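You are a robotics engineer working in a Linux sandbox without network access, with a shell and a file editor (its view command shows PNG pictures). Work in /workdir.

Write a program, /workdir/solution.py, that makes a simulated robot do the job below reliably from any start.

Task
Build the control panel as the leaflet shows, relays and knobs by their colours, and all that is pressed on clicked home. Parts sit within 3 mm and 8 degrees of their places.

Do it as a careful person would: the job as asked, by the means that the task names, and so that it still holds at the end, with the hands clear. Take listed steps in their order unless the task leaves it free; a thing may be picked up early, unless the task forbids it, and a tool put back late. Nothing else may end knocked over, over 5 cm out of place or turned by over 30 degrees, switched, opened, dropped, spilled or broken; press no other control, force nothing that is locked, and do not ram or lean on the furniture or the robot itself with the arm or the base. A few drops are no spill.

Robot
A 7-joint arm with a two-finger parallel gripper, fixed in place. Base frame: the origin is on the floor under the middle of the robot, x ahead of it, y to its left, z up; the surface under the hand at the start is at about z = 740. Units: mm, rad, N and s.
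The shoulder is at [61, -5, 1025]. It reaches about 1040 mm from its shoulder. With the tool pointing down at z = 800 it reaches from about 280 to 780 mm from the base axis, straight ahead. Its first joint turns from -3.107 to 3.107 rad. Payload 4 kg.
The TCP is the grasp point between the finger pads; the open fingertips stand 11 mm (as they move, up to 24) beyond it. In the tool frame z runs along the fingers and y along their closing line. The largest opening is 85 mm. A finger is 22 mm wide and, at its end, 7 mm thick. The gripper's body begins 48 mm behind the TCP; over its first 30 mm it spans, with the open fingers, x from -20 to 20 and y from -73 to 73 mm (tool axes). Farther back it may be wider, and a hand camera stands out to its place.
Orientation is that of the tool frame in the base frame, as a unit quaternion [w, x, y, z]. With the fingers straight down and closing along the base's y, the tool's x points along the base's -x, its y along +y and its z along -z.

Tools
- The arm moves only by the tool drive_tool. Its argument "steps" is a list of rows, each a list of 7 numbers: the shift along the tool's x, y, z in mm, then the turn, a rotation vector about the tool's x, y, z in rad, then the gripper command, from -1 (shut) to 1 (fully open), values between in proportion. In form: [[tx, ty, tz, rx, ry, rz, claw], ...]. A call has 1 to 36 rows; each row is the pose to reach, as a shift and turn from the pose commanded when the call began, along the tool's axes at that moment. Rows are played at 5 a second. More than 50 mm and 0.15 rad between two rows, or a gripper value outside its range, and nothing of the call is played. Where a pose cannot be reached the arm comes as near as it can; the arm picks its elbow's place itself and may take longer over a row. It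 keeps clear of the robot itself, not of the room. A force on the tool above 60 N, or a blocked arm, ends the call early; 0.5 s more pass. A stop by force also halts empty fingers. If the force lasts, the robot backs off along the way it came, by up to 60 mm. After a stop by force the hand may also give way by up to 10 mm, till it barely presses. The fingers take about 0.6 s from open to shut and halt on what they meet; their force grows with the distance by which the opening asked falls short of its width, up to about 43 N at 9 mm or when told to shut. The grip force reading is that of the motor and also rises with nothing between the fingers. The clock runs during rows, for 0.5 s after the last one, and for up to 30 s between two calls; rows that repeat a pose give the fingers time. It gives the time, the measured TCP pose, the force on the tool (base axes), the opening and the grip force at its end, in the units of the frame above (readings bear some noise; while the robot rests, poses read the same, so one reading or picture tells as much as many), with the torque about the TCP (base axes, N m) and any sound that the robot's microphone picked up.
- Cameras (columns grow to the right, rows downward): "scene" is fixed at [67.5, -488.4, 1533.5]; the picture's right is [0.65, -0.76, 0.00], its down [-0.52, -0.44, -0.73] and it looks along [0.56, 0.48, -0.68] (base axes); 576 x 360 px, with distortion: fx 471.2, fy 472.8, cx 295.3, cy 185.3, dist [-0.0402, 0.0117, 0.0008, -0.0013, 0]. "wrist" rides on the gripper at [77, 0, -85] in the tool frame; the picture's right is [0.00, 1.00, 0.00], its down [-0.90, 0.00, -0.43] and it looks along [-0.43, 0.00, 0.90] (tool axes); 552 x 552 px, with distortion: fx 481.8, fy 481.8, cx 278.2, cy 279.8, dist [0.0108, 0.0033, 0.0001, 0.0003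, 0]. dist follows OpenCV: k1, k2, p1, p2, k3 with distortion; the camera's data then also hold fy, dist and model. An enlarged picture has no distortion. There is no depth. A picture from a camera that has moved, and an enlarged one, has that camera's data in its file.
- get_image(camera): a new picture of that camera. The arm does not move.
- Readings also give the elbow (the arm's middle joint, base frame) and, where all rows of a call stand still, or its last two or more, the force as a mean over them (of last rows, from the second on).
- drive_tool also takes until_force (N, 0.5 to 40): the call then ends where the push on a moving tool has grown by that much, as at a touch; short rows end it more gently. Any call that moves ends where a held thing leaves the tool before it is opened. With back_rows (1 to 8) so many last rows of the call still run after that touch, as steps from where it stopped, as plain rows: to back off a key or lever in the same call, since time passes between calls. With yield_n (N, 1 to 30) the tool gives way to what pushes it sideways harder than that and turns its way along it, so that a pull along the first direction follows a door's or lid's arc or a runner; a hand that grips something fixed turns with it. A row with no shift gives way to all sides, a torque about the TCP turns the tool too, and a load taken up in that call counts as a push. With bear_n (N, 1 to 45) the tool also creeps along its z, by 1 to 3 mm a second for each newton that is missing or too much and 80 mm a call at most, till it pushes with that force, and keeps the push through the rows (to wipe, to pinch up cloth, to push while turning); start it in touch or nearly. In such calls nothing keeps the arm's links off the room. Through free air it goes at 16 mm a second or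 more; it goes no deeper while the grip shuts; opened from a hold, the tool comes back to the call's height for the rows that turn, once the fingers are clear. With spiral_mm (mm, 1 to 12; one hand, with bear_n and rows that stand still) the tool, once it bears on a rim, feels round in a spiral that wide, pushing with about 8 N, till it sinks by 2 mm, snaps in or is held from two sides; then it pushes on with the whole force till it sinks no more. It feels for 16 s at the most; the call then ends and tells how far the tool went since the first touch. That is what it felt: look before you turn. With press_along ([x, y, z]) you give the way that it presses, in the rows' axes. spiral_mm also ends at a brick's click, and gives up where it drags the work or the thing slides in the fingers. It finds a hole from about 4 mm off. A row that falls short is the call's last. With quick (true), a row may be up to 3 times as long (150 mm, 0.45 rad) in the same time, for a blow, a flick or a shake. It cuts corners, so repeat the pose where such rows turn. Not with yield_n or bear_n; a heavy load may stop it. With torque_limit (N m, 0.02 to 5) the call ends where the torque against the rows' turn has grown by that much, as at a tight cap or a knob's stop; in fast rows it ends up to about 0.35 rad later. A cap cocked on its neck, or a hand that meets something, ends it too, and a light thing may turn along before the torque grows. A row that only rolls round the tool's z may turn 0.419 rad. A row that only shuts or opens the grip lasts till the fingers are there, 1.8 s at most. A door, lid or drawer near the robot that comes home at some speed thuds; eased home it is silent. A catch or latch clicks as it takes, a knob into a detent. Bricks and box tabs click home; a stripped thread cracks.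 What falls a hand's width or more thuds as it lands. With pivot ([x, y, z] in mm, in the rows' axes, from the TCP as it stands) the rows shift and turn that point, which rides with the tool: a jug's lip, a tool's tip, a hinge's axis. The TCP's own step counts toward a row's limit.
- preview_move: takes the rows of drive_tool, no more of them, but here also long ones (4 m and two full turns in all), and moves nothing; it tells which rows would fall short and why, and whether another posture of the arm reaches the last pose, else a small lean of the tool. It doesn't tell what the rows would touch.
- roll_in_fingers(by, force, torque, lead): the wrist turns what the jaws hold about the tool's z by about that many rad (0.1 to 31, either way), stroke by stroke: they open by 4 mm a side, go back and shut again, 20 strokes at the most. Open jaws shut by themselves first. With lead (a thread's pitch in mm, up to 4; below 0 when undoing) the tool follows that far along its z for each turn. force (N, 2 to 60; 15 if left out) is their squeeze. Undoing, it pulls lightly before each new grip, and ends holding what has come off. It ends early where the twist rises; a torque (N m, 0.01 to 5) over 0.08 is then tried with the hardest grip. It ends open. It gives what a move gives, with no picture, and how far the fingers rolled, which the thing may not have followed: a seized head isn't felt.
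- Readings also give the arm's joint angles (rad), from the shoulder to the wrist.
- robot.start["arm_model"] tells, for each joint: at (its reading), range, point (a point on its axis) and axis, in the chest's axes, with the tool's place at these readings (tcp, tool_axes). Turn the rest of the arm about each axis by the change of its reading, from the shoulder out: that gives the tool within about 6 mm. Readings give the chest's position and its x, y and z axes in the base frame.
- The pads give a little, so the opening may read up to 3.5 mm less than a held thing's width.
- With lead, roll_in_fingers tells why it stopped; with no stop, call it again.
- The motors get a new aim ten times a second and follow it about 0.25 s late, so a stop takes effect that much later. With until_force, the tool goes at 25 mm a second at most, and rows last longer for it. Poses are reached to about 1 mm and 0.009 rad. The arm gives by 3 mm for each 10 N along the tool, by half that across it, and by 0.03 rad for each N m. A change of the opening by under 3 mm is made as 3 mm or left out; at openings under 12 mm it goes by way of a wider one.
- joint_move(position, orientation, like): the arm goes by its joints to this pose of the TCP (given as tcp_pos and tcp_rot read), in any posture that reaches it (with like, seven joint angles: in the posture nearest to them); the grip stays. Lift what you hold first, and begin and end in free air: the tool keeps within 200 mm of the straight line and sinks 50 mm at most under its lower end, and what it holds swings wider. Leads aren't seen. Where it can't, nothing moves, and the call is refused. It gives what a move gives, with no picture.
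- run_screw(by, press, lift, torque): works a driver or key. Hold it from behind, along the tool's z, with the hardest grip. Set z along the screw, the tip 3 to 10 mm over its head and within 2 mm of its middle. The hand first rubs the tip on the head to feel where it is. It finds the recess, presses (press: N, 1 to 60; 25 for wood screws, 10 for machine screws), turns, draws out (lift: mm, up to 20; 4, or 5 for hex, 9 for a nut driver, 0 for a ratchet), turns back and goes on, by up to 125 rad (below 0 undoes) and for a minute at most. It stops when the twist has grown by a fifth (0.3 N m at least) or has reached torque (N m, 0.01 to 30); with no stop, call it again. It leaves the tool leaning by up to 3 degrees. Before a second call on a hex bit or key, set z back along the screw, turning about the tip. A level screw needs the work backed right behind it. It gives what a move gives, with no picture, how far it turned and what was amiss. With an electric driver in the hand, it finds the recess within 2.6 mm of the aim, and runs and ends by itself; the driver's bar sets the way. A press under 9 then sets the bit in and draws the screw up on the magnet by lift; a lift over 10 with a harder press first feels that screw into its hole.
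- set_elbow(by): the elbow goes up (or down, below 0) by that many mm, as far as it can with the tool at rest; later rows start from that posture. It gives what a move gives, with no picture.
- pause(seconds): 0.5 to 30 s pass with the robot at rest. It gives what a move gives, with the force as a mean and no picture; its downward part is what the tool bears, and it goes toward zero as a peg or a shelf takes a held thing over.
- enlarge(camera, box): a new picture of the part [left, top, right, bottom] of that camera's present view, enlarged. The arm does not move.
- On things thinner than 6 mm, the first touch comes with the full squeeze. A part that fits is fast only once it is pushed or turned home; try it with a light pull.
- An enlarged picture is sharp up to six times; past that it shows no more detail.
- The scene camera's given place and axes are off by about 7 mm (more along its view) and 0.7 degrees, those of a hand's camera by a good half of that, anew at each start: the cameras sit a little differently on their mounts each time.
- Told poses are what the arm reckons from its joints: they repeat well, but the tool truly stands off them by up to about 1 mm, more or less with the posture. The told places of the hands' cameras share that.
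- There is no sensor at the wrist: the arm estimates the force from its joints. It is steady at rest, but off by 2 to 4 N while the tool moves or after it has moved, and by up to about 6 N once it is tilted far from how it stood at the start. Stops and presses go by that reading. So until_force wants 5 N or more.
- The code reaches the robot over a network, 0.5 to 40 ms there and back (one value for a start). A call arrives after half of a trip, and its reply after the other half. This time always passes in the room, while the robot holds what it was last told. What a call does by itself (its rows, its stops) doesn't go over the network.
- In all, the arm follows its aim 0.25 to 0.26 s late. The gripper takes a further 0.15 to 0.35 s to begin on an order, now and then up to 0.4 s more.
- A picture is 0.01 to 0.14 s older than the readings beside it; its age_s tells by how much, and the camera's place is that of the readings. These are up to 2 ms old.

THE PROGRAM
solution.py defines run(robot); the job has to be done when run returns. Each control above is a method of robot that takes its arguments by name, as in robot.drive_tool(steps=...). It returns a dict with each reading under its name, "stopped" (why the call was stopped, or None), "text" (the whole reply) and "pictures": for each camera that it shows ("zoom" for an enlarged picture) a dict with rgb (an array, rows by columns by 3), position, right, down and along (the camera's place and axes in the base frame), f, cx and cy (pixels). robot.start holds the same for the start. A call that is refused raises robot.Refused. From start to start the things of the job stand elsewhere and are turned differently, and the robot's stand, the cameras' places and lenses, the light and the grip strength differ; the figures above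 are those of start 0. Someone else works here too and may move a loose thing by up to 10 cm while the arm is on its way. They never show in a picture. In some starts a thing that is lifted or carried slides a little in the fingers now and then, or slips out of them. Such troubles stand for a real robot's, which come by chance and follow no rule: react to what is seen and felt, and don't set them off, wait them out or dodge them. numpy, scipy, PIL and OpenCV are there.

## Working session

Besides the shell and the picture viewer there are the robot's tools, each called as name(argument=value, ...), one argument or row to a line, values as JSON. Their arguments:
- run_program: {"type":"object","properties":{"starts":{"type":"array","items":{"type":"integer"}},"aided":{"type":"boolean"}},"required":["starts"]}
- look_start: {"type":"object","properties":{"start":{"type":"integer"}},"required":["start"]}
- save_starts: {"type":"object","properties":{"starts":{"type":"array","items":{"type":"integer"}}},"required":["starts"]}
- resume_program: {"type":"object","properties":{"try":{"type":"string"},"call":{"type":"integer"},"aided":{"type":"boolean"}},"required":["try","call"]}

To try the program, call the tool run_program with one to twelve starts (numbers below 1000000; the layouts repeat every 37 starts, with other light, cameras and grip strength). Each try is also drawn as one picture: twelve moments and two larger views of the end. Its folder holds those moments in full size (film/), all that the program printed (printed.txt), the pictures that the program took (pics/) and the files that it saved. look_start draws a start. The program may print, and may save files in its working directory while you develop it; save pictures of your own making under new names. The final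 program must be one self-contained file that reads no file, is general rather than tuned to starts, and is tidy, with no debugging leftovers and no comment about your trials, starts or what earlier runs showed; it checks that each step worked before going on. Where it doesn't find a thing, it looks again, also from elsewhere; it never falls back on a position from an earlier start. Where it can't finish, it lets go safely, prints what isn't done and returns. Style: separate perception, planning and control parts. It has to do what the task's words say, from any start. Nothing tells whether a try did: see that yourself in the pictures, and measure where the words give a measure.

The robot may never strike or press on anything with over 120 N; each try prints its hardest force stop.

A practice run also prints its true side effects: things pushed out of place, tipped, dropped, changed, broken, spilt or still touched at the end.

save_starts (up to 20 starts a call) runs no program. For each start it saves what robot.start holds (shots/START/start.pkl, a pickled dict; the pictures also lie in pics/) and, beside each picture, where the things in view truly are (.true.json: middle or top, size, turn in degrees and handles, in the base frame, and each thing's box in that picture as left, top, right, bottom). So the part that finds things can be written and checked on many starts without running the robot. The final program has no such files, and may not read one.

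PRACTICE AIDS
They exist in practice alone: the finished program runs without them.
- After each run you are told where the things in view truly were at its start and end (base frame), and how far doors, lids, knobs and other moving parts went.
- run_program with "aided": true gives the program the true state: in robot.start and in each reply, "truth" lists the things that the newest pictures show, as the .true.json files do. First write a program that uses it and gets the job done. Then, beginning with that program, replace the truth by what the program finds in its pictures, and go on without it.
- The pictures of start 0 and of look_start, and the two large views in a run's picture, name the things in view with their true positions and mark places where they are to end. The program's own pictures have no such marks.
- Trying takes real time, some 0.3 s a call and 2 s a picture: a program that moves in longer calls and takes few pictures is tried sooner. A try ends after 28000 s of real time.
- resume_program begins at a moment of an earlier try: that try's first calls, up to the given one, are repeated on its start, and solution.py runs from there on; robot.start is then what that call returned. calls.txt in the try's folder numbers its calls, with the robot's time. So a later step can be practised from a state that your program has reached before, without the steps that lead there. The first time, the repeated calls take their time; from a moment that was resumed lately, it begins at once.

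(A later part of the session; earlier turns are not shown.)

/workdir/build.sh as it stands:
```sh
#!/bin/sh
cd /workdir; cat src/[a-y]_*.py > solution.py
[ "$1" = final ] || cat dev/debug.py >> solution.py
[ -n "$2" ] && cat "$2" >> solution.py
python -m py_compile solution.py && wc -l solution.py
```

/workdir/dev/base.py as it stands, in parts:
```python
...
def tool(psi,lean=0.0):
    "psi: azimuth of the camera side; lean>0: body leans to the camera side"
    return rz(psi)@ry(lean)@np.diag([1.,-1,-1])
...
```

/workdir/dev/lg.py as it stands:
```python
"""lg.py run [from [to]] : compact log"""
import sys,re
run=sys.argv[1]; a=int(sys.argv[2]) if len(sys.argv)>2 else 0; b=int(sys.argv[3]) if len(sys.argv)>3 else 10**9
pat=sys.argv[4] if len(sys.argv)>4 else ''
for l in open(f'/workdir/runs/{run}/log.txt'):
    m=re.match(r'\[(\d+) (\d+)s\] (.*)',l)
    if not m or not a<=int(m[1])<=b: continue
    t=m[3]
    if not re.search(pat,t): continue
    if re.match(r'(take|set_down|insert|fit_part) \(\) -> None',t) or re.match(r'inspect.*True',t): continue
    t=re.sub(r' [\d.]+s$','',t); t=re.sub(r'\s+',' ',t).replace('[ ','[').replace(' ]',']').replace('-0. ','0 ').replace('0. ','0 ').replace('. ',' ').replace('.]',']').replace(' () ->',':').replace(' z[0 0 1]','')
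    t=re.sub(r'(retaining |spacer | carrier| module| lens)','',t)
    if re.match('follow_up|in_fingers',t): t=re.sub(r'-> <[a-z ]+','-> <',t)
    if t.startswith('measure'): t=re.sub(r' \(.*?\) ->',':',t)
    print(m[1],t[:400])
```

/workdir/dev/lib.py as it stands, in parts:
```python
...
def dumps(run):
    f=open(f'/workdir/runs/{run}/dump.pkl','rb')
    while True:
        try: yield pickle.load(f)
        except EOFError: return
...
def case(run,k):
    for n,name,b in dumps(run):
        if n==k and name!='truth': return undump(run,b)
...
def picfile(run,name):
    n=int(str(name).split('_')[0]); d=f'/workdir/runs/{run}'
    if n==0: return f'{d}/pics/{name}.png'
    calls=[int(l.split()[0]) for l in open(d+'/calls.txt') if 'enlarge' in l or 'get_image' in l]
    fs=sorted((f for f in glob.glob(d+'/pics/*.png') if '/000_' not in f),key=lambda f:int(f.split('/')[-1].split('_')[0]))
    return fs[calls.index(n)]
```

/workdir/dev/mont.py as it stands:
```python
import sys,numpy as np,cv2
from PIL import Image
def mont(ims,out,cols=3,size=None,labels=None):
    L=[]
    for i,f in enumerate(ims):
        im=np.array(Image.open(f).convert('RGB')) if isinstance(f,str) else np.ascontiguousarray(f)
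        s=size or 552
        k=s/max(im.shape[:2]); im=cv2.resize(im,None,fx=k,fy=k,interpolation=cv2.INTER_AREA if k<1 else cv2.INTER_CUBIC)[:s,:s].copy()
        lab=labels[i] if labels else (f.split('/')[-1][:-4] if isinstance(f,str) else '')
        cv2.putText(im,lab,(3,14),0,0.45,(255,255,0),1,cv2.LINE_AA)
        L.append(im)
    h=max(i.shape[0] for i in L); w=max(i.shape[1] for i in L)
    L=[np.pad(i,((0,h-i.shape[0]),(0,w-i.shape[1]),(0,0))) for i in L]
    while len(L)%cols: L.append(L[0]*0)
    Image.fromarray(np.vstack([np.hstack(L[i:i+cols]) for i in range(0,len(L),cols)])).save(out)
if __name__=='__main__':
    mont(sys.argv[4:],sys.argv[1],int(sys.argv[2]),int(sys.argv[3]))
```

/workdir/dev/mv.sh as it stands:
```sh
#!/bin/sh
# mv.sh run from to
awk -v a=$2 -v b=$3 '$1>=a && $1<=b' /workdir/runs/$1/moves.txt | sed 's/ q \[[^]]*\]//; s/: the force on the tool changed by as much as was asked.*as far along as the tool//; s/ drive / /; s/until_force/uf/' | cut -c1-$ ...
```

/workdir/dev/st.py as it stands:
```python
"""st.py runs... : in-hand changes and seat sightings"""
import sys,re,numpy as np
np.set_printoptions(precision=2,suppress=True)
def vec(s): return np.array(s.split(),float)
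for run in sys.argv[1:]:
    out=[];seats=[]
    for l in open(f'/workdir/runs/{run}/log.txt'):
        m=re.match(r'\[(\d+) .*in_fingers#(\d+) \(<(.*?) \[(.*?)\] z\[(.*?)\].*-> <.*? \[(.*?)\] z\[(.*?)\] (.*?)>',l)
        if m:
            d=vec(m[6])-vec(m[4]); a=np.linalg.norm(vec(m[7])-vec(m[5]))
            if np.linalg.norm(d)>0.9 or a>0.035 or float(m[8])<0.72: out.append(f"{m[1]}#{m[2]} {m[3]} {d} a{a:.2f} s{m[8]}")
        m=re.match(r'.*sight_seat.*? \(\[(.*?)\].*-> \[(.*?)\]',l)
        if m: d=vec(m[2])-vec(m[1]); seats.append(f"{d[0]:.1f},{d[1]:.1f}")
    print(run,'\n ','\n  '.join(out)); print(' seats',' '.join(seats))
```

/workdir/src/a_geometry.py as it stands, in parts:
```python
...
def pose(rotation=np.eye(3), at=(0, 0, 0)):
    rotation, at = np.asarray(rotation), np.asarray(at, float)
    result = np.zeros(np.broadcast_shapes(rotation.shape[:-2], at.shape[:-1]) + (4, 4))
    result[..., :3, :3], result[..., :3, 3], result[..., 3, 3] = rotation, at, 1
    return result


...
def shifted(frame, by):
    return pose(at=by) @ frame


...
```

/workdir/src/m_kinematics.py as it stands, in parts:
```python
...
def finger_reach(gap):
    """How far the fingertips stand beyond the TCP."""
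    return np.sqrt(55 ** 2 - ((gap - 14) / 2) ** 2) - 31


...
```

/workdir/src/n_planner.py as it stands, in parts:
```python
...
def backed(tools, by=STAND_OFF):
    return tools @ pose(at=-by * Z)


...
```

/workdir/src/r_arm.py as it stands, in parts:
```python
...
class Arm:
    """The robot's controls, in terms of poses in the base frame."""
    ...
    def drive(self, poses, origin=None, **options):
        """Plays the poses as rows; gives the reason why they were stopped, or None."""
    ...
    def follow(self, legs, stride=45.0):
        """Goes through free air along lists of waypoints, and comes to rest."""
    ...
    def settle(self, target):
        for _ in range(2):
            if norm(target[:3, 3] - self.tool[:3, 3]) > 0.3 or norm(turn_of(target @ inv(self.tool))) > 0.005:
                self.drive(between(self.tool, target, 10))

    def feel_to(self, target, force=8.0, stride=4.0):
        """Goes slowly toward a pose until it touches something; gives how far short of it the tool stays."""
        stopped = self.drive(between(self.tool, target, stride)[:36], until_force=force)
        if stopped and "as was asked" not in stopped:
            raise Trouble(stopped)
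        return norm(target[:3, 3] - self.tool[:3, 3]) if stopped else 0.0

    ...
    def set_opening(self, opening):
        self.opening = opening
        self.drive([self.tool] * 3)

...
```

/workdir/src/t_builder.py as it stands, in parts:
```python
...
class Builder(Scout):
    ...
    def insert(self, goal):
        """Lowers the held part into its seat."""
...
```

run_program(
  starts=[2,3,4,6,8,9,11],
)

```text
start 2: the program ran to its end; ended at 1476 s after 971 calls; force stops 0; side effects: none; picture: runs/019_start2/film.png
truly, at the start (base frame, mm): spacer pillar middle [373.0, 61.0, 767.0], turned -14.0 degrees; spacer pillar middle [276.0, 279.0, 757.0], turned -132.0 degrees; spacer pillar middle [267.0, 32.0, 747.0], turned 93.0 degrees; spacer pillar middle [321.0, 183.0, 767.0], turned -157.0 degrees; faceplate middle [543.0, 229.0, 769.0], turned -90.0 degrees; blue relay middle [549.0, -187.0, 759.0], turned -66.0 degrees; orange relay middle [599.0, -292.0, 759.0], turned -69.0 degrees; white relay middle [548.0, -315.0, 759.0], turned 2.0 degrees; yellow relay middle [482.0, -395.0, 759.0], turned -166.0 degrees; fuse carrier middle [584.0, -119.0, 758.0], turned -89.0 degrees; fuse carrier middle [323.0, -303.0, 758.0], turned 125.0 degrees; timer module middle [376.0, -376.0, 762.0], turned -69.0 degrees; retaining cap middle [376.0, -48.0, 757.0], turned -103.0 degrees; retaining cap middle [287.0, 108.0, 757.0], turned -81.0 degrees; retaining cap middle [412.0, 285.0, 757.0], turned 171.0 degrees; retaining cap middle [316.0, 238.0, 757.0], turned 28.0 degrees
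truly, at the end (base frame, mm): spacer pillar middle [435.0, 53.0, 785.0], turned -173.0 degrees; faceplate middle [482.0, -43.0, 811.0], turned -90.0 degrees; timer module middle [522.0, -1.0, 786.0], turned -90.0 degrees; retaining cap middle [434.0, -139.0, 813.0], turned -117.0 degrees; retaining cap middle [530.0, -139.0, 813.0], turned -126.0 degrees; retaining cap middle [530.0, 53.0, 813.0], turned 140.0 degrees; retaining cap middle [434.0, 53.0, 813.0], turned -2.0 degrees; teal knob middle [440.0, -43.0, 814.0], turned -177.0 degrees; purple knob middle [440.0, -98.0, 814.0], turned -64.0 degrees; white knob middle [440.0, 12.0, 814.0], turned -58.0 degrees; pilot lamp lens middle [481.0, -139.0, 815.0], turned -26.0 degrees; panel chassis middle [482.0, -43.0, 783.0], turned -90.0 degrees; control panel board middle [451.0, -43.0, 750.0], turned -90.0 degrees; panel leaflet middle [732.0, -70.0, 873.0], turned -89.0 degrees
fuse carrier: the fuse carrier has moved; trying again
retaining cap: stopped in row 8: the held thing left the tool; the commanded pose is now the measured one; trying again
white knob: stopped in row 9: the held thing left the tool; the commanded pose is now the measured one; trying again
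The control panel is built.
cpu 65

start 3: the program ran to its end; ended at 1210 s after 783 calls; force stops 0; side effects: none; picture: runs/019_start3/film.png
truly, at the start (base frame, mm): spacer pillar middle [599.0, 158.0, 767.0], turned 77.0 degrees; spacer pillar middle [521.0, -65.0, 767.0], turned 6.0 degrees; spacer pillar middle [516.0, 330.0, 767.0], turned -146.0 degrees; spacer pillar middle [602.0, 403.0, 767.0], turned 18.0 degrees; faceplate middle [693.0, 279.0, 769.0], turned -90.0 degrees; blue relay middle [763.0, -138.0, 759.0], turned -23.0 degrees; orange relay middle [676.0, -212.0, 759.0], turned -61.0 degrees; white relay middle [736.0, -262.0, 759.0], turned -78.0 degrees; yellow relay middle [614.0, -348.0, 759.0], turned 30.0 degrees; fuse carrier middle [761.0, -8.0, 758.0], turned -59.0 degrees; fuse carrier middle [664.0, -259.0, 758.0], turned -112.0 degrees; timer module middle [666.0, -333.0, 762.0], turned 88.0 degrees; retaining cap middle [515.0, 19.0, 757.0], turned 86.0 degrees; retaining cap middle [458.0, -32.0, 757.0], turned -93.0 degrees; retaining cap middle [404.0, 80.0, 748.0], turned -43.0 degrees; retaining cap middle [425.0, 361.0, 748.0], turned -90.0 degrees
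truly, at the end (base frame, mm): spacer pillar middle [584.0, 103.0, 785.0], turned 63.0 degrees; faceplate middle [631.0, 7.0, 811.0], turned -90.0 degrees; timer module middle [672.0, 49.0, 786.0], turned -90.0 degrees; retaining cap middle [666.0, 189.0, 758.0], turned -67.0 degrees; retaining cap middle [680.0, 103.0, 813.0], turned -78.0 degrees; retaining cap middle [680.0, -89.0, 813.0], turned -174.0 degrees; retaining cap middle [584.0, 103.0, 813.0], turned 39.0 degrees; teal knob middle [554.0, -180.0, 759.0], turned -123.0 degrees; purple knob middle [535.0, -234.0, 759.0], turned -149.0 degrees; white knob middle [538.0, -282.0, 759.0], turned -164.0 degrees; pilot lamp lens middle [421.0, -217.0, 747.0], turned 130.0 degrees; panel chassis middle [632.0, 7.0, 783.0], turned -90.0 degrees; control panel board middle [601.0, 7.0, 750.0], turned -90.0 degrees; panel leaflet middle [896.0, 7.0, 873.0], turned -90.0 degrees
retaining cap: stopped in row 5: the held thing left the tool; the commanded pose is now the measured one; trying again
retaining cap: the retaining cap cannot be gripped; trying again
retaining cap: the retaining cap cannot be gripped; trying again
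retaining cap: the retaining cap cannot be gripped; trying again
retaining cap: the retaining cap cannot be gripped; trying again
retaining cap: the retaining cap cannot be gripped; trying again
retaining cap: the retaining cap cannot be gripped; trying again
retaining cap: the retaining cap cannot be gripped; trying again
retaining cap: the retaining cap cannot be gripped; trying again
retaining cap: the retaining cap cannot be gripped; trying again
retaining cap: the retaining cap cannot be gripped; trying again
retaining cap: the retaining cap cannot be gripped; trying again
retaining cap: the retaining cap cannot be gripped; trying again
Stopped: the retaining cap could not be fitted. Not fitted: retaining cap, white knob, teal knob, purple knob, lamp lens.
cpu 64

start 4: the program ran to its end; ended at 1309 s after 879 calls; force stops 0; side effects: none; picture: runs/019_start4/film.png
truly, at the start (base frame, mm): spacer pillar middle [441.0, 43.0, 767.0], turned -80.0 degrees; spacer pillar middle [399.0, -98.0, 767.0], turned 62.0 degrees; spacer pillar middle [540.0, 202.0, 767.0], turned 11.0 degrees; spacer pillar middle [428.0, 377.0, 757.0], turned 42.0 degrees; faceplate middle [643.0, 229.0, 769.0], turned -90.0 degrees; blue relay middle [691.0, -214.0, 759.0], turned -3.0 degrees; orange relay middle [604.0, -296.0, 759.0], turned 66.0 degrees; white relay middle [641.0, -343.0, 759.0], turned -1.0 degrees; yellow relay middle [661.0, -381.0, 763.0], turned -90.0 degrees; fuse carrier middle [706.0, 58.0, 758.0], turned 114.0 degrees; fuse carrier middle [587.0, -400.0, 758.0], turned 133.0 degrees; timer module middle [533.0, -371.0, 762.0], turned -5.0 degrees; retaining cap middle [463.0, -44.0, 757.0], turned 47.0 degrees; retaining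 cap middle [405.0, 306.0, 757.0], turned -116.0 degrees; retaining cap middle [368.0, 128.0, 747.0], turned 84.0 degrees; retaining cap middle [374.0, -3.0, 747.0], turned -175.0 degrees
truly, at the end (base frame, mm): spacer pillar middle [535.0, 53.0, 785.0], turned -80.0 degrees; spacer pillar middle [535.0, -139.0, 785.0], turned 62.0 degrees; spacer pillar middle [630.0, -139.0, 785.0], turned -94.0 degrees; faceplate middle [582.0, -43.0, 811.0], turned -90.0 degrees; timer module middle [622.0, -1.0, 786.0], turned -90.0 degrees; retaining cap middle [630.0, 53.0, 813.0], turned 62.0 degrees; retaining cap middle [534.0, 53.0, 813.0], turned -176.0 degrees; retaining cap middle [630.0, -139.0, 813.0], turned 54.0 degrees; retaining cap middle [534.0, -139.0, 813.0], turned 170.0 degrees; teal knob middle [540.0, -43.0, 814.0], turned -143.0 degrees; purple knob middle [540.0, -98.0, 814.0], turned 168.0 degrees; white knob middle [540.0, 12.0, 814.0], turned -101.0 degrees; pilot lamp lens middle [582.0, -139.0, 815.0], turned -94.0 degrees; panel chassis middle [582.0, -43.0, 783.0], turned -90.0 degrees; control panel board middle [551.0, -43.0, 750.0], turned -90.0 degrees; panel leaflet middle [848.0, -107.0, 873.0], turned -90.0 degrees
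yellow relay: the yellow relay has moved; trying again
The control panel is built.
cpu 55

start 6: the program ran to its end; ended at 1377 s after 932 calls; force stops 1, the hardest at 60 N; side effects: none; picture: runs/019_start6/film.png
truly, at the start (base frame, mm): spacer pillar middle [549.0, 163.0, 767.0], turned 116.0 degrees; spacer pillar middle [734.0, -3.0, 752.0], turned 94.0 degrees; spacer pillar middle [370.0, 301.0, 757.0], turned 33.0 degrees; spacer pillar middle [396.0, 389.0, 767.0], turned 130.0 degrees; faceplate middle [643.0, 279.0, 769.0], turned -90.0 degrees; blue relay middle [608.0, -154.0, 759.0], turned 80.0 degrees; orange relay middle [697.0, -230.0, 759.0], turned -12.0 degrees; white relay middle [620.0, -267.0, 759.0], turned -100.0 degrees; yellow relay middle [619.0, -366.0, 759.0], turned 31.0 degrees; fuse carrier middle [710.0, -131.0, 758.0], turned 177.0 degrees; fuse carrier middle [563.0, -218.0, 758.0], turned -169.0 degrees; timer module middle [428.0, -273.0, 762.0], turned 146.0 degrees; retaining cap middle [434.0, 58.0, 757.0], turned -172.0 degrees; retaining cap middle [373.0, 90.0, 748.0], turned 69.0 degrees; retaining cap middle [474.0, 232.0, 757.0], turned -55.0 degrees; retaining cap middle [522.0, 387.0, 757.0], turned -120.0 degrees
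truly, at the end (base frame, mm): spacer pillar middle [534.0, 103.0, 785.0], turned 3.0 degrees; faceplate middle [582.0, 7.0, 811.0], turned -90.0 degrees; timer module middle [622.0, 49.0, 786.0], turned -90.0 degrees; retaining cap middle [630.0, 103.0, 813.0], turned -156.0 degrees; retaining cap middle [534.0, -89.0, 813.0], turned -45.0 degrees; retaining cap middle [630.0, -89.0, 813.0], turned -84.0 degrees; retaining cap middle [534.0, 103.0, 813.0], turned -150.0 degrees; teal knob middle [540.0, 7.0, 814.0], turned 105.0 degrees; purple knob middle [540.0, -48.0, 814.0], turned -75.0 degrees; white knob middle [540.0, 62.0, 814.0], turned -165.0 degrees; pilot lamp lens middle [582.0, -89.0, 815.0], turned -64.0 degrees; panel chassis middle [582.0, 7.0, 783.0], turned -90.0 degrees; control panel board middle [551.0, 7.0, 750.0], turned -90.0 degrees; panel leaflet middle [849.0, 8.0, 873.0], turned -90.0 degrees
spacer pillar: stopped in row 3: the held thing left the tool; the commanded pose is now the measured one; trying again
The control panel is built.
cpu 60

start 8: the program ran to its end; ended at 1380 s after 912 calls; force stops 0; side effects: none; picture: runs/019_start8/film.png
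truly, at the start (base frame, mm): spacer pillar middle [476.0, -91.0, 767.0], turned 21.0 degrees; spacer pillar middle [713.0, -8.0, 767.0], turned 158.0 degrees; spacer pillar middle [361.0, 317.0, 747.0], turned -95.0 degrees; spacer pillar middle [420.0, 367.0, 757.0], turned -107.0 degrees; faceplate middle [643.0, 229.0, 769.0], turned -90.0 degrees; blue relay middle [679.0, -227.0, 759.0], turned -5.0 degrees; orange relay middle [637.0, -270.0, 759.0], turned 180.0 degrees; white relay middle [597.0, -316.0, 759.0], turned -40.0 degrees; yellow relay middle [596.0, -410.0, 759.0], turned -52.0 degrees; fuse carrier middle [417.0, -24.0, 758.0], turned -156.0 degrees; fuse carrier middle [547.0, -364.0, 758.0], turned 9.0 degrees; timer module middle [464.0, -369.0, 762.0], turned 44.0 degrees; retaining cap middle [521.0, 121.0, 757.0], turned 23.0 degrees; retaining cap middle [419.0, 35.0, 757.0], turned -123.0 degrees; retaining cap middle [417.0, 198.0, 757.0], turned 58.0 degrees; retaining cap middle [498.0, 253.0, 757.0], turned 127.0 degrees
truly, at the end (base frame, mm): spacer pillar middle [534.0, -138.0, 785.0], turned 19.0 degrees; spacer pillar middle [534.0, 53.0, 785.0], turned 52.0 degrees; faceplate middle [581.0, -43.0, 811.0], turned -90.0 degrees; timer module middle [622.0, -1.0, 786.0], turned -90.0 degrees; retaining cap middle [534.0, -139.0, 813.0], turned -51.0 degrees; retaining cap middle [630.0, 53.0, 813.0], turned -123.0 degrees; retaining cap middle [534.0, 53.0, 813.0], turned 97.0 degrees; retaining cap middle [630.0, -139.0, 813.0], turned 82.0 degrees; teal knob middle [540.0, -43.0, 814.0], turned 75.0 degrees; purple knob middle [540.0, -98.0, 814.0], turned 11.0 degrees; white knob middle [540.0, 12.0, 814.0], turned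 144.0 degrees; pilot lamp lens middle [729.0, -131.0, 747.0], turned -42.0 degrees; panel leaflet middle [846.0, -43.0, 873.0], turned -90.0 degrees; panel chassis middle [582.0, -43.0, 783.0], turned -90.0 degrees; control panel board middle [551.0, -43.0, 750.0], turned -90.0 degrees
lamp lens: the lamp lens cannot be gripped; trying again
lamp lens: the lamp lens cannot be gripped; trying again
lamp lens: the lamp lens cannot be gripped; trying again
lamp lens: the lamp lens cannot be gripped; trying again
lamp lens: the lamp lens cannot be gripped; trying again
lamp lens: the lamp lens cannot be gripped; trying again
lamp lens: the lamp lens cannot be gripped; trying again
lamp lens: the lamp lens cannot be gripped; trying again
lamp lens: the lamp lens cannot be gripped; trying again
lamp lens: the lamp lens cannot be gripped; trying again
lamp lens: the lamp lens cannot be gripped; trying again
lamp lens: the lamp lens cannot be gripped; trying again
Stopped: the lamp lens could not be fitted. Not fitted: lamp lens.
cpu 65

start 9: the program ran to its end; ended at 1227 s after 848 calls; force stops 0; side effects: none; picture: runs/019_start9/film.png
truly, at the start (base frame, mm): spacer pillar middle [474.0, -44.0, 767.0], turned 152.0 degrees; spacer pillar middle [375.0, 205.0, 757.0], turned -45.0 degrees; spacer pillar middle [424.0, 39.0, 767.0], turned 47.0 degrees; spacer pillar middle [654.0, 96.0, 767.0], turned -63.0 degrees; faceplate middle [643.0, 229.0, 769.0], turned -90.0 degrees; blue relay middle [698.0, -175.0, 759.0], turned 105.0 degrees; orange relay middle [682.0, -275.0, 759.0], turned -47.0 degrees; white relay middle [658.0, -340.0, 759.0], turned 22.0 degrees; yellow relay middle [665.0, -404.0, 759.0], turned 89.0 degrees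; fuse carrier middle [748.0, -446.0, 748.0], turned 53.0 degrees; fuse carrier middle [472.0, -286.0, 758.0], turned 64.0 degrees; timer module middle [414.0, -332.0, 762.0], turned 136.0 degrees; retaining cap middle [460.0, 103.0, 757.0], turned -179.0 degrees; retaining cap middle [520.0, 243.0, 757.0], turned 119.0 degrees; retaining cap middle [409.0, 1.0, 757.0], turned -128.0 degrees; retaining cap middle [559.0, 260.0, 757.0], turned -177.0 degrees
truly, at the end (base frame, mm): spacer pillar middle [535.0, 53.0, 785.0], turned 152.0 degrees; spacer pillar middle [630.0, 53.0, 785.0], turned -138.0 degrees; faceplate middle [582.0, -43.0, 811.0], turned -90.0 degrees; timer module middle [622.0, -1.0, 786.0], turned -90.0 degrees; retaining cap middle [630.0, -139.0, 813.0], turned 162.0 degrees; retaining cap middle [534.0, 53.0, 813.0], turned 89.0 degrees; retaining cap middle [534.0, -139.0, 813.0], turned -144.0 degrees; retaining cap middle [630.0, 53.0, 813.0], turned 168.0 degrees; teal knob middle [540.0, -43.0, 814.0], turned -14.0 degrees; purple knob middle [540.0, -98.0, 814.0], turned -104.0 degrees; white knob middle [540.0, 12.0, 814.0], turned -175.0 degrees; pilot lamp lens middle [582.0, -139.0, 815.0], turned -65.0 degrees; panel chassis middle [582.0, -43.0, 783.0], turned -90.0 degrees; control panel board middle [551.0, -43.0, 750.0], turned -90.0 degrees; panel leaflet middle [848.0, -68.0, 873.0], turned -90.0 degrees
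The control panel is built.
cpu 50

start 11: the program ran to its end; ended at 1435 s after 950 calls; force stops 0; side effects: none; picture: runs/019_start11/film.png
truly, at the start (base frame, mm): spacer pillar middle [409.0, 217.0, 767.0], turned 20.0 degrees; spacer pillar middle [633.0, 30.0, 752.0], turned 83.0 degrees; spacer pillar middle [385.0, 325.0, 767.0], turned -150.0 degrees; spacer pillar middle [274.0, 196.0, 757.0], turned -149.0 degrees; faceplate middle [543.0, 329.0, 769.0], turned -90.0 degrees; blue relay middle [558.0, -85.0, 759.0], turned 92.0 degrees; orange relay middle [490.0, -148.0, 759.0], turned 1.0 degrees; white relay middle [462.0, -207.0, 759.0], turned 106.0 degrees; yellow relay middle [460.0, -287.0, 759.0], turned -8.0 degrees; fuse carrier middle [593.0, 100.0, 758.0], turned 23.0 degrees; fuse carrier middle [352.0, -266.0, 758.0], turned -164.0 degrees; timer module middle [514.0, -278.0, 762.0], turned 26.0 degrees; retaining cap middle [352.0, 121.0, 757.0], turned 51.0 degrees; retaining cap middle [419.0, 484.0, 747.0], turned 109.0 degrees; retaining cap middle [303.0, 233.0, 757.0], turned 110.0 degrees; retaining cap middle [406.0, 291.0, 757.0], turned 74.0 degrees
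truly, at the end (base frame, mm): spacer pillar middle [434.0, -39.0, 785.0], turned 164.0 degrees; spacer pillar middle [434.0, 153.0, 785.0], turned 179.0 degrees; spacer pillar middle [530.0, 153.0, 785.0], turned 165.0 degrees; faceplate middle [482.0, 57.0, 811.0], turned -90.0 degrees; timer module middle [522.0, 99.0, 786.0], turned -90.0 degrees; retaining cap middle [434.0, -39.0, 813.0], turned 35.0 degrees; retaining cap middle [530.0, 153.0, 813.0], turned -29.0 degrees; retaining cap middle [434.0, 153.0, 813.0], turned 95.0 degrees; retaining cap middle [530.0, -39.0, 813.0], turned 29.0 degrees; teal knob middle [440.0, 57.0, 814.0], turned 92.0 degrees; purple knob middle [440.0, 2.0, 814.0], turned 149.0 degrees; white knob middle [440.0, 112.0, 814.0], turned -166.0 degrees; pilot lamp lens middle [482.0, -39.0, 815.0], turned -86.0 degrees; panel chassis middle [482.0, 57.0, 783.0], turned -90.0 degrees; control panel board middle [451.0, 57.0, 750.0], turned -90.0 degrees; panel leaflet middle [746.0, 57.0, 873.0], turned -90.0 degrees
fuse carrier: stopped in row 8: the held thing left the tool; the commanded pose is now the measured one; trying again
The control panel is built.
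cpu 60
```

```bash
cd /workdir
for s in 2 3 6 11; do for n in $(grep -E "left the tool|passed its limit" runs/019_start$s/moves.txt | cut -d' ' -f1); do echo "== s$s call $n"; python dev/lg.py 019_start$s $((n-16)) $((n+9)) 'next_move|in_fing|measure' | cut -c1-150; dev/mv.sh 019_start$s $((n-2)) $n 110; done; done
```

```text
== s2 call 618
608 measure#161: <cap [412 285 757.7] 0.97>
608 next_move#162: <move 0/0 w16+12 c2.0 hold[0 0 20] to[528.7 53.1 812.9] up1 fits=True>
616 in_fingers#164 (<cap [411.4 285.4 757.7] z[0 -0.01 1] 0.97>) -> <[411.6 285.6 757.7] z[0 -0.01 1] 0.74>
618 insert () RAISES Trouble('stopped in row 8: the held thing left the tool; the commanded pose is now the measured one')
618 fit_part () RAISES Trouble('stopped in row 8: the held thing left the tool; the commanded pose is now the measured one')
623 measure#166: <cap [440.6 227.8 757.7] 0.93>
623 next_move#167: <move 0/0 w16+12 c2.0 hold[0 0 20] to[528.7 53.1 812.9] up1 fits=True>
617 958s 4  [411.6, 285.9, 793.0] F [-1.2, -0.8, -2.5] gap 16.0 
618 960s 16  [461.3, 186.5, 865.1] F [-0.4, 0.1, -1.9] gap 0.0 stopped in row 8: the held thing left the tool;
== s2 call 762
752 measure#194: <white knob [444.9 -311.9 759.2] 0.89>
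752 next_move#195: <move 0/0 w23+12 c1.6 hold[0 0 20.3] to[438.7 12 814.2] up1 fits=True>
760 in_fingers#197 (<white knob [445.6 -312.1 759.2] z[0.01 0 1] 0.89>) -> <[445.6 -312.2 759.2] z[0.01 0 1] 0.84>
762 insert () RAISES Trouble('stopped in row 9: the held thing left the tool; the commanded pose is now the measured one')
762 fit_part () RAISES Trouble('stopped in row 9: the held thing left the tool; the commanded pose is now the measured one')
767 measure#199: None
771 measure#201: <white knob [298.6 337 763.4] z[-0.03 -1 -0.08] 0.38>
761 1161s 4  [445.6, -312.1, 794.4] F [-0.4, 0.0, -2.5] gap 23.9 
762 1163s 18  [441.6, -156.4, 866.0] F [-0.8, -1.5, -3.0] gap 0.0 stopped in row 9: the held thing left the to
== s3 call 608
598 measure#155: <cap [514.9 19.8 757.7] 0.97>
598 next_move#156: <move 0/0 w16+12 c2.0 hold[0 0 20] to[678.9 -87.8 812.9] up1 fits=True>
606 in_fingers#158 (<cap [514.6 19.3 757.7] 0.97>) -> <[514.6 19.3 757.7] 0.66>
608 insert () RAISES Trouble('stopped in row 5: the held thing left the tool; the commanded pose is now the measured one')
608 fit_part () RAISES Trouble('stopped in row 5: the held thing left the tool; the commanded pose is now the measured one')
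613 measure#160: None
617 measure#162: <cap [403.1 80 748.2] z[0.69 0.72 0] 0.94>
617 next_move#163: <move 45/45 w16+12 c7.9 hold[0.7 0 24.5] to[537.2 219.8 759.7] up1 fits=False>
607 931s 4  [514.3, 19.9, 792.4] F [-0.4, 0.9, -1.0] gap 15.9 
608 933s 14  [551.4, -5.7, 864.4] F [-1.6, 0.5, 2.1] gap 0.0 stopped in row 5: the held thing left the tool; t
== s6 call 453
459 measure#111: <pillar [549.2 163.1 767.2] 0.98>
459 next_move#112: <move 0/0 w15+12 c1.4 hold[0 0 22.6] to[629 103.4 785.3] up1 fits=True>
451 692s 4  [622.2, 49.3, 830.3] F [-2.5, -1.0, 14.3] gap 0.0 
452 694s 4  [622.0, 49.3, 830.3] F [-3.5, -1.9, 18.5] gap 0.0 
453 695s 4  [621.6, 49.3, 827.5] F [-1.3, -0.1, 1.7] gap 0.0 heard: snap | stopped in row 4: the force on the 
== s6 call 537
528 measure#132: <pillar [733.5 -3 752.3] z[0.96 0 0.26] 0.95>
528 next_move#133: <move 15/0 w15+12 c1.8 hold[-0.1 0 22.1] to[608.9 -185.7 757.8] up0 fits=False>
536 in_fingers#135 (<pillar [733.6 -2.9 752.3] z[0.96 0.01 0.26] 0.95>) -> <[733.8 -2.9 752.3] z[0.96 0.01 0.26] 0.93>
537 take () RAISES Trouble('stopped in row 3: the held thing left the tool; the commanded pose is now the measured one')
542 measure#137: <pillar [734.5 6.8 746.6] z[0.99 0.13 0] 0.91>
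542 next_move#138: <move 15/15 w15+12 c3.0 hold[-0.1 0 23.2] to[608.9 -185.7 757.8] up0 fits=False>
535 814s 3  [728.4, -2.9, 775.1] F [-1.4, -1.1, 2.5] gap 13.7 
537 815s 4  [728.3, -2.2, 789.8] F [-0.5, -0.2, -0.2] gap 0.0 stopped in row 3: the held thing left the tool; 
== s11 call 298
288 measure#75: <fuse [592.1 100.9 758.5] z[-0.94 -0.33 0] 0.90>
288 next_move#76: <move 0/0 w17+12 c2.0 hold[6.5 0 22] to[492.3 -151 758.5] up0 fits=False>
296 in_fingers#78 (<fuse [592.4 100.8 758.5] z[-0.95 -0.32 0] 0.90>) -> <[592.7 101 758.5] z[-0.95 -0.32 0] 0.93>
298 set_down () RAISES Trouble('stopped in row 8: the held thing left the tool; the commanded pose is now the measured one')
303 measure#80: <fuse [567.3 34.2 758.5] z[-0.77 -0.64 0] 0.84>
303 next_move#81: <move 0/0 w17+5 c4.2 hold[-3.5 0 22] to[492.3 -151 758.5] up-0 fits=False>
297 468s 4  [586.3, 98.6, 796.0] F [-1.0, 1.0, -0.4] gap 16.8 
298 470s 18  [545.9, -10.3, 867.9] F [-2.0, -0.2, -1.0] gap 0.0 heard: thud | stopped in row 8: the held thing
```

```bash
cd /workdir && python dev/lg.py 019_start3 660 745 'next_move|measure|find_parts|inspect' | cut -c1-330 | head -14; python dev/lg.py 019_start8 855 870 'next_move|measure' | cut -c1-200; cat > /tmp/t.py <<'E'
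import sys; sys.path.insert(0,'dev'); exec(open('dev/lib.py').read())
ims=[]
for r in ('019_start3','019_start8'):
    k=[n for n,name,b in dumps(r) if name=='measure'][-1]
    a,_=case(r,k); ims+=[v.rgb for v in a[2][:2]]
ims+=[picfile('019_start6',n) for n in (530,536)]
mont(ims,'/tmp/a.png',3,400)
E
python /tmp/t.py
```

```text
671 find_parts#173: (<cap [424.7 361.9 748.2] z[-1 0 -0] 0.87>)
671 measure#174: <cap [424.7 361.9 748.2] z[-1 0 -0] 0.87>
671 next_move#175: <move 45/45 w16+12 c8.1 hold[0.7 0 24.5] to[537.2 219.8 759.7] up1 fits=False>
688 find_parts#178: (<cap [537.1 220.9 757.7] 0.98>)
688 measure#179: <cap [537.1 220.9 757.7] 0.98>
688 next_move#180: <move 0/0 w16+12 c2.0 hold[0 0 20] to[582.5 103.9 812.9] up1 fits=True>
734 find_parts#185: (<purple knob [535.2 -233.1 759.2] 0.90> <teal knob [554.1 -179.3 759.2] 0.85> <cap [665.8 190 758.2] z[0.97 0.25 0] 0.81> <white knob [538.8 -280.6 759.2] z[0 0 -1] 0.78> <lamp [421.1 -216.1 747.7] z[0.71 -0.7 0] 0.50>)
738 find_parts#186: (<cap [665.6 189.7 758.2] z[0.96 0.27 0] 0.86>)
738 measure#187: <cap [665.6 189.7 758.2] z[0.96 0.27 0] 0.86>
738 next_move#188: None
742 find_parts#189: (<cap [665.7 189.8 758.2] z[0.96 0.27 0] 0.86>)
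742 measure#190: <cap [665.7 189.8 758.2] z[0.96 0.27 0] 0.86>
742 next_move#191: None
867 measure#215: <lamp [727.9 -131 748.1] z[0.67 0.74 0] 0.86>
867 next_move#216: None
```

View /tmp/a.png

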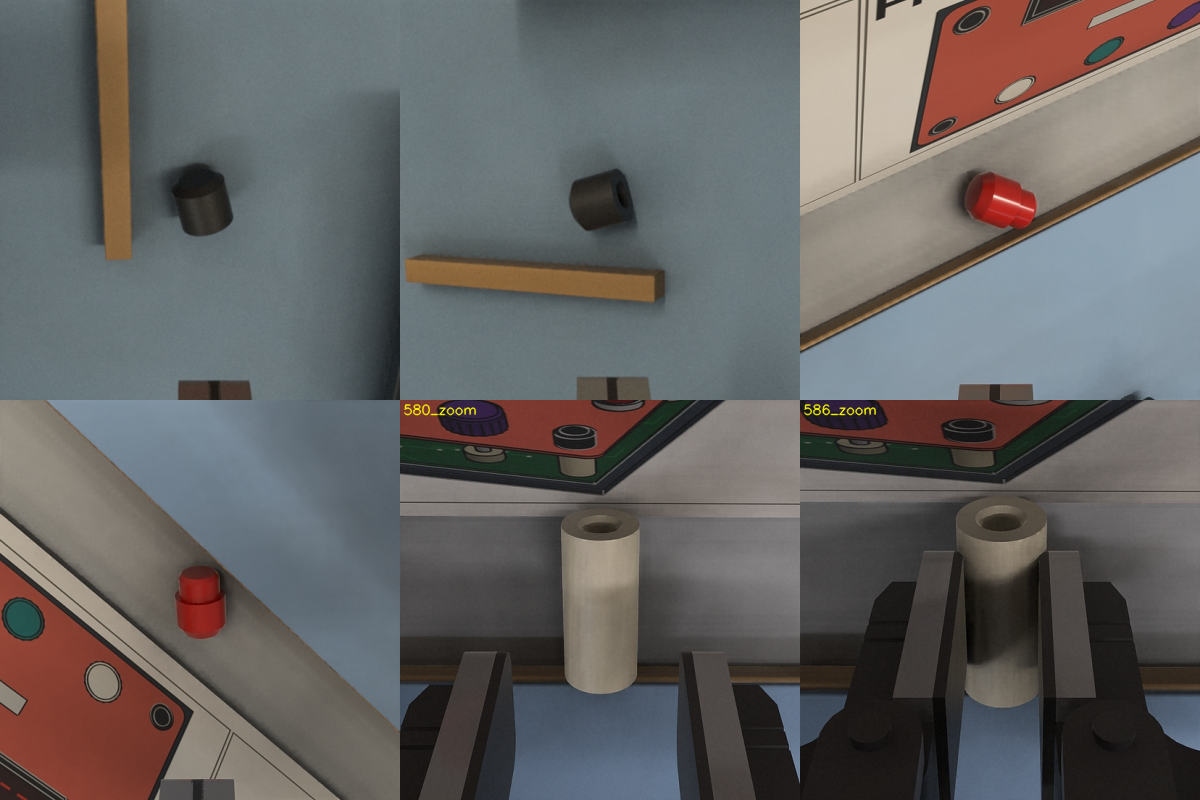

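```bash
cd /workdir && dev/mv.sh 019_start6 438 454 100; echo; n=$(grep -m1 "snap" runs/019_start6/moves.txt | cut -d' ' -f1); dev/mv.sh 019_start6 $((n-5)) $((n+2)) 100; python dev/st.py 019_start{2,3,4,6,8,9,11} | grep -v seats | tr '\n' ';' | sed 's/retaining //g; s/  */ /g'
```

```text
438 673s 4  [621.1, 49.4, 808.6] F [0.3, -1.3, 17.3] gap 49.9 
439 674s 4  [621.1, 49.4, 808.5] F [-0.2, -1.4, 19.2] gap 49.9 
440 676s 4  [621.1, 49.4, 808.5] F [-0.2, -1.4, 19.2] gap 49.9 
441 677s 4  [621.1, 49.4, 808.5] F [-0.2, -1.4, 19.1] gap 49.9 
442 678s 4  [621.2, 49.3, 808.1] F [-0.6, -1.3, 20.5] gap 49.9 
443 680s 4  [621.5, 49.5, 808.9] F [3.1, -0.6, 1.4] gap 49.9 
444 682s 3  [621.4, 49.5, 808.9] F [-0.8, -1.4, 0.4] gap 58.1 
445 683s 5  [620.0, 49.3, 842.6] F [-0.4, -1.0, 0.1] gap 58.1 
446 684s 3  [621.4, 49.4, 841.4] F [-1.1, -1.7, 0.2] gap 57.7 
447 686s 3  [621.5, 49.2, 840.8] F [-1.1, -1.2, 0.9] gap 0.0 
448 688s 7 {'uf': 8} [622.4, 49.3, 830.8] F [-1.5, -1.2, 2.3] gap 0.0 stopped in row 7 got
449 690s 4  [622.3, 49.3, 830.6] F [-0.5, -1.4, 5.2] gap 0.0 
450 691s 4  [622.3, 49.3, 830.5] F [-2.0, -1.6, 9.6] gap 0.0 
451 692s 4  [622.2, 49.3, 830.3] F [-2.5, -1.0, 14.3] gap 0.0 
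452 694s 4  [622.0, 49.3, 830.3] F [-3.5, -1.9, 18.5] gap 0.0 
453 695s 4  [621.6, 49.3, 827.5] F [-1.3, -0.1, 1.7] gap 0.0 heard: snap | stopped in row 4: the for
454 696s 4  [622.5, 49.4, 851.9] F [-0.3, -1.1, -0.1] gap 0.0 

102 170s 4  [577.7, 72.8, 821.1] F [-1.4, -0.6, 14.8] gap 0.0 
103 171s 4  [577.6, 72.9, 821.0] F [-0.4, -1.3, 18.4] gap 0.0 
104 173s 4  [577.6, 73.1, 820.9] F [-1.8, -1.7, 23.7] gap 0.0 
105 174s 4  [577.5, 73.0, 820.8] F [-2.8, -1.0, 26.9] gap 0.0 
106 175s 4  [577.7, 73.4, 820.7] F [-4.3, -1.3, 32.1] gap 0.0 
107 177s 4  [577.6, 73.2, 820.6] F [-3.1, -0.8, 39.2] gap 0.0 heard: snap
108 178s 6  [577.7, 73.1, 820.8] F [0.6, 1.3, 2.9] gap 0.0 
109 180s 4  [577.5, 72.4, 844.5] F [-0.8, 0.1, -0.2] gap 0.0 
019_start2 ; 317#85 fuse carrier [0. 0. 1.2] a0.01 s0.89; 423#112 timer module [-1.8 -0.7 0. ] a0.00 s0.78; 482#124 spacer pillar [-0.1 0. 0. ] a0.01 s0.69; 505#131 spacer pillar [1.2 0. 0. ] a0.00 s0.62; 727#190 cap [-0.4 0.1 0. ] a0.00 s0.51; 799#207 white knob [ 0.1 -1.2 0. ] a0.00 s0.53; 897#231 purple knob [ 0.1 -0.1 0. ] a0.01 s0.70;019_start3 ; 70#26 orange relay [ 0. 0. -2.3] a0.00 s0.81; 230#61 white relay [ 0. -1. 0.] a0.01 s0.87; 285#73 fuse carrier [-0.1 -1.7 0. ] a0.00 s0.86; 405#104 timer module [ 0.1 -0.2 -0.1] a0.04 s0.87; 606#158 cap [0. 0. 0.] a0.00 s0.66; 625#165 cap [-0.6 -0.8 0. ] a0.01 s0.80; 677#177 cap [-1.1 0. -0.1] a0.01 s0.80; 696#182 cap [-0.1 -0.1 0. ] a0.00 s0.69;019_start4 ; 179#53 blue relay [0.4 1. 0. ] a0.01 s0.89; 573#152 faceplate [ 0. 0. -1.3] a0.00 s0.68;019_start6 ; 67#25 orange relay [ 0. -1.5 0. ] a0.01 s0.86; 122#37 yellow relay [-0.8 -0.9 0. ] a0.02 s0.89; 231#61 white relay [0.7 0.6 0. ] a0.00 s0.90; 334#85 fuse carrier [-0.4 0. 0. ] a0.01 s0.69; 406#102 timer module [1.1 1.6 0. ] a0.01 s0.91; 569#145 spacer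 pillar [-0.5 -1.2 0. ] a0.01 s0.94; 893#223 lamp lens [-0.1 -1.4 0. ] a0.00 s0.89;019_start8 ; 67#25 orange relay [0.6 1.5 0. ] a0.01 s0.87; 196#54 blue relay [0.7 1.7 0. ] a0.02 s0.86; 299#78 fuse carrier [ 2.9 -0.1 0.1] a0.00 s0.67; 370#95 fuse carrier [0.5 1.4 0. ] a0.02 s0.65; 679#173 cap [1.7 0.8 0. ] a0.00 s0.49;019_start9 ; 298#78 fuse carrier [ 1.7 -1.7 0. ] a0.03 s0.83; 403#102 timer module [0.8 0.9 0. ] a0.02 s0.83; 777#191 purple knob [ 0. 0. -0.1] a0.01 s0.67; 808#198 lamp lens [ 0.5 -1.2 0. ] a0.01 s0.93;019_start11 ; 190#54 blue relay [ 0.6 -0.8 0. ] a0.02 s0.84; 349#93 fuse carrier [-0.4 0.3 0. ] a0.01 s0.63; 352#94 fuse carrier [ 0. 0. -0.3] a0.00 s0.67; 381#100 fuse carrier [0.5 0.2 0. ] a0.01 s0.60;
```

```bash
cd /workdir && dev/mv.sh 018_start5 517 519 100; cat > /tmp/x.py <<'E'
def _run(robot):
    robot.start['pictures'] = robot.get_image(camera='wrist')['pictures']
    arm = Arm(robot); arm.opening = arm.gap
    R = arm.tool[:3,:3]
    spots = [(585,11.5,802),(680,11.5,802)] if abs(arm.tool[1,3]-107) > 50 else [(632,107,821),(632,185,805)]
    for p in spots:
        T = backed(pose(R, p), finger_reach(0))
        arm.follow([[shifted(arm.tool, 40*Z)], [shifted(T, 70*Z)]]); arm.set_opening(9 if p[2] < 803 else 0)
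        arm.follow([[shifted(T, 18*Z)]]); arm.settle(shifted(T, 18*Z)); arm.feel_to(shifted(T, -5*Z), 8, 2.5); print(arm.tool[:3,3]-T[:3,3], arm.gap)
        for f in (25, 45, 45): arm.drive([arm.tool]*8, bear_n=f)
        print(arm.tool[:3,3]-T[:3,3], arm.force, arm.clicks)
        arm.drive([arm.tool]*10, bear_n=2)
E
./build.sh dev /tmp/x.py
```

```text
517 793s 3  [584.6, 11.9, 807.5] F [-1.8, -3.2, 1.9] gap 22.5 
518 794s 5  [584.0, 12.1, 842.6] F [-1.3, -1.4, -2.7] gap 22.5 
1648 solution.py
```

resume_program(
  try="018_start5",
  call=518,
)

```text
start 5: the program ran to its end; ended at 827 s after 19 calls; force stops 0; side effects: panel pillar1 is still touched; picture: runs/020_start5/film.png
truly, at the start (base frame, mm): spacer pillar middle [492.0, 214.0, 767.0], turned -118.0 degrees; spacer pillar middle [562.0, 498.0, 767.0], turned 91.0 degrees; spacer pillar middle [589.0, 453.0, 767.0], turned 139.0 degrees; spacer pillar middle [458.0, 469.0, 767.0], turned 11.0 degrees; faceplate middle [693.0, 379.0, 769.0], turned -90.0 degrees; blue relay middle [670.0, -45.0, 759.0], turned 78.0 degrees; orange relay middle [711.0, -119.0, 763.0], turned -90.0 degrees; white relay middle [672.0, -146.0, 759.0], turned 8.0 degrees; yellow relay middle [677.0, -201.0, 759.0], turned -171.0 degrees; fuse carrier middle [425.0, 138.0, 748.0], turned -160.0 degrees; fuse carrier middle [503.0, -159.0, 758.0], turned -28.0 degrees; timer module middle [558.0, -266.0, 762.0], turned 20.0 degrees; retaining cap middle [532.0, 233.0, 757.0], turned -33.0 degrees; retaining cap middle [540.0, 414.0, 757.0], turned 27.0 degrees; retaining cap middle [452.0, 503.0, 757.0], turned -29.0 degrees; retaining cap middle [724.0, 194.0, 757.0], turned -63.0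 degrees
truly, at the end (base frame, mm): spacer pillar middle [584.0, 203.0, 785.0], turned -127.0 degrees; spacer pillar middle [680.0, 12.0, 785.0], turned -31.0 degrees; spacer pillar middle [680.0, 203.0, 785.0], turned 105.0 degrees; spacer pillar middle [585.0, 12.0, 785.0], turned -51.0 degrees; faceplate middle [693.0, 379.0, 769.0], turned -90.0 degrees; blue relay middle [628.0, 85.0, 783.0], turned -90.0 degrees; orange relay middle [628.0, 173.0, 783.0], turned -90.0 degrees; white relay middle [628.0, 41.0, 783.0], turned -90.0 degrees; yellow relay middle [628.0, 129.0, 783.0], turned -90.0 degrees; fuse carrier middle [674.0, 44.0, 781.0], turned 111.0 degrees; fuse carrier middle [674.0, 80.0, 781.0], turned -64.0 degrees; timer module middle [672.0, 150.0, 786.0], turned -90.0 degrees; retaining cap middle [532.0, 233.0, 757.0], turned -33.0 degrees; retaining cap middle [540.0, 414.0, 757.0], turned 27.0 degrees; retaining cap middle [452.0, 503.0, 757.0], turned -29.0 degrees; retaining cap middle [724.0, 194.0, 757.0], turned -63.0 degrees
[ 1.1 -0.1  0.2] 9.3
[ 1.5 -0.  -1. ] [-14.4  -2.3  45.1] 0
[1.5 0.1 0.3] 9.3
[ 1.9 -0.  -1.1] [-15.6  -2.1  45. ] 0
cpu 0
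```

resume_program(
  try="018_start5",
  call=542,
)

```text
start 5: the program ran to its end; ended at 859 s after 21 calls; force stops 1, the hardest at 60 N; side effects: panel plate is still touched; picture: runs/021_start5/film.png
truly, at the start (base frame, mm): spacer pillar middle [492.0, 214.0, 767.0], turned -118.0 degrees; spacer pillar middle [562.0, 498.0, 767.0], turned 91.0 degrees; spacer pillar middle [589.0, 453.0, 767.0], turned 139.0 degrees; spacer pillar middle [458.0, 469.0, 767.0], turned 11.0 degrees; faceplate middle [693.0, 379.0, 769.0], turned -90.0 degrees; blue relay middle [670.0, -45.0, 759.0], turned 78.0 degrees; orange relay middle [711.0, -119.0, 763.0], turned -90.0 degrees; white relay middle [672.0, -146.0, 759.0], turned 8.0 degrees; yellow relay middle [677.0, -201.0, 759.0], turned -171.0 degrees; fuse carrier middle [425.0, 138.0, 748.0], turned -160.0 degrees; fuse carrier middle [503.0, -159.0, 758.0], turned -28.0 degrees; timer module middle [558.0, -266.0, 762.0], turned 20.0 degrees; retaining cap middle [532.0, 233.0, 757.0], turned -33.0 degrees; retaining cap middle [540.0, 414.0, 757.0], turned 27.0 degrees; retaining cap middle [452.0, 503.0, 757.0], turned -29.0 degrees; retaining cap middle [724.0, 194.0, 757.0], turned -63.0 degrees
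truly, at the end (base frame, mm): spacer pillar middle [585.0, 204.0, 785.0], turned -127.0 degrees; spacer pillar middle [680.0, 204.0, 785.0], turned 106.0 degrees; spacer pillar middle [584.0, 12.0, 785.0], turned -46.0 degrees; faceplate middle [633.0, 108.0, 811.0], turned -90.0 degrees; timer module middle [672.0, 150.0, 786.0], turned -90.0 degrees; retaining cap middle [532.0, 233.0, 757.0], turned -33.0 degrees; retaining cap middle [540.0, 414.0, 757.0], turned 27.0 degrees; retaining cap middle [452.0, 503.0, 757.0], turned -29.0 degrees; retaining cap middle [724.0, 194.0, 757.0], turned -63.0 degrees; teal knob middle [504.0, 11.0, 759.0], turned 60.0 degrees; purple knob middle [545.0, -119.0, 759.0], turned 123.0 degrees; white knob middle [633.0, -173.0, 759.0], turned -70.0 degrees; pilot lamp lens middle [744.0, -282.0, 758.0], turned 27.0 degrees; panel chassis middle [632.0, 108.0, 783.0], turned -90.0 degrees; control panel board middle [602.0, 107.0, 750.0], turned -90.0 degrees; panel leaflet middle [883.0, 86.0, 873.0], turned -89.0 degrees
[-0.  -0.5  1.6] 0.0
[2.4 1.2 0.2] [-13.3 -10.   43.8] 0
[ 0.5 -0.2  1.6] 0.0
[ 2.3  1.9 -0. ] [-13.9  -9.6  33.1] 0
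cpu 0
```

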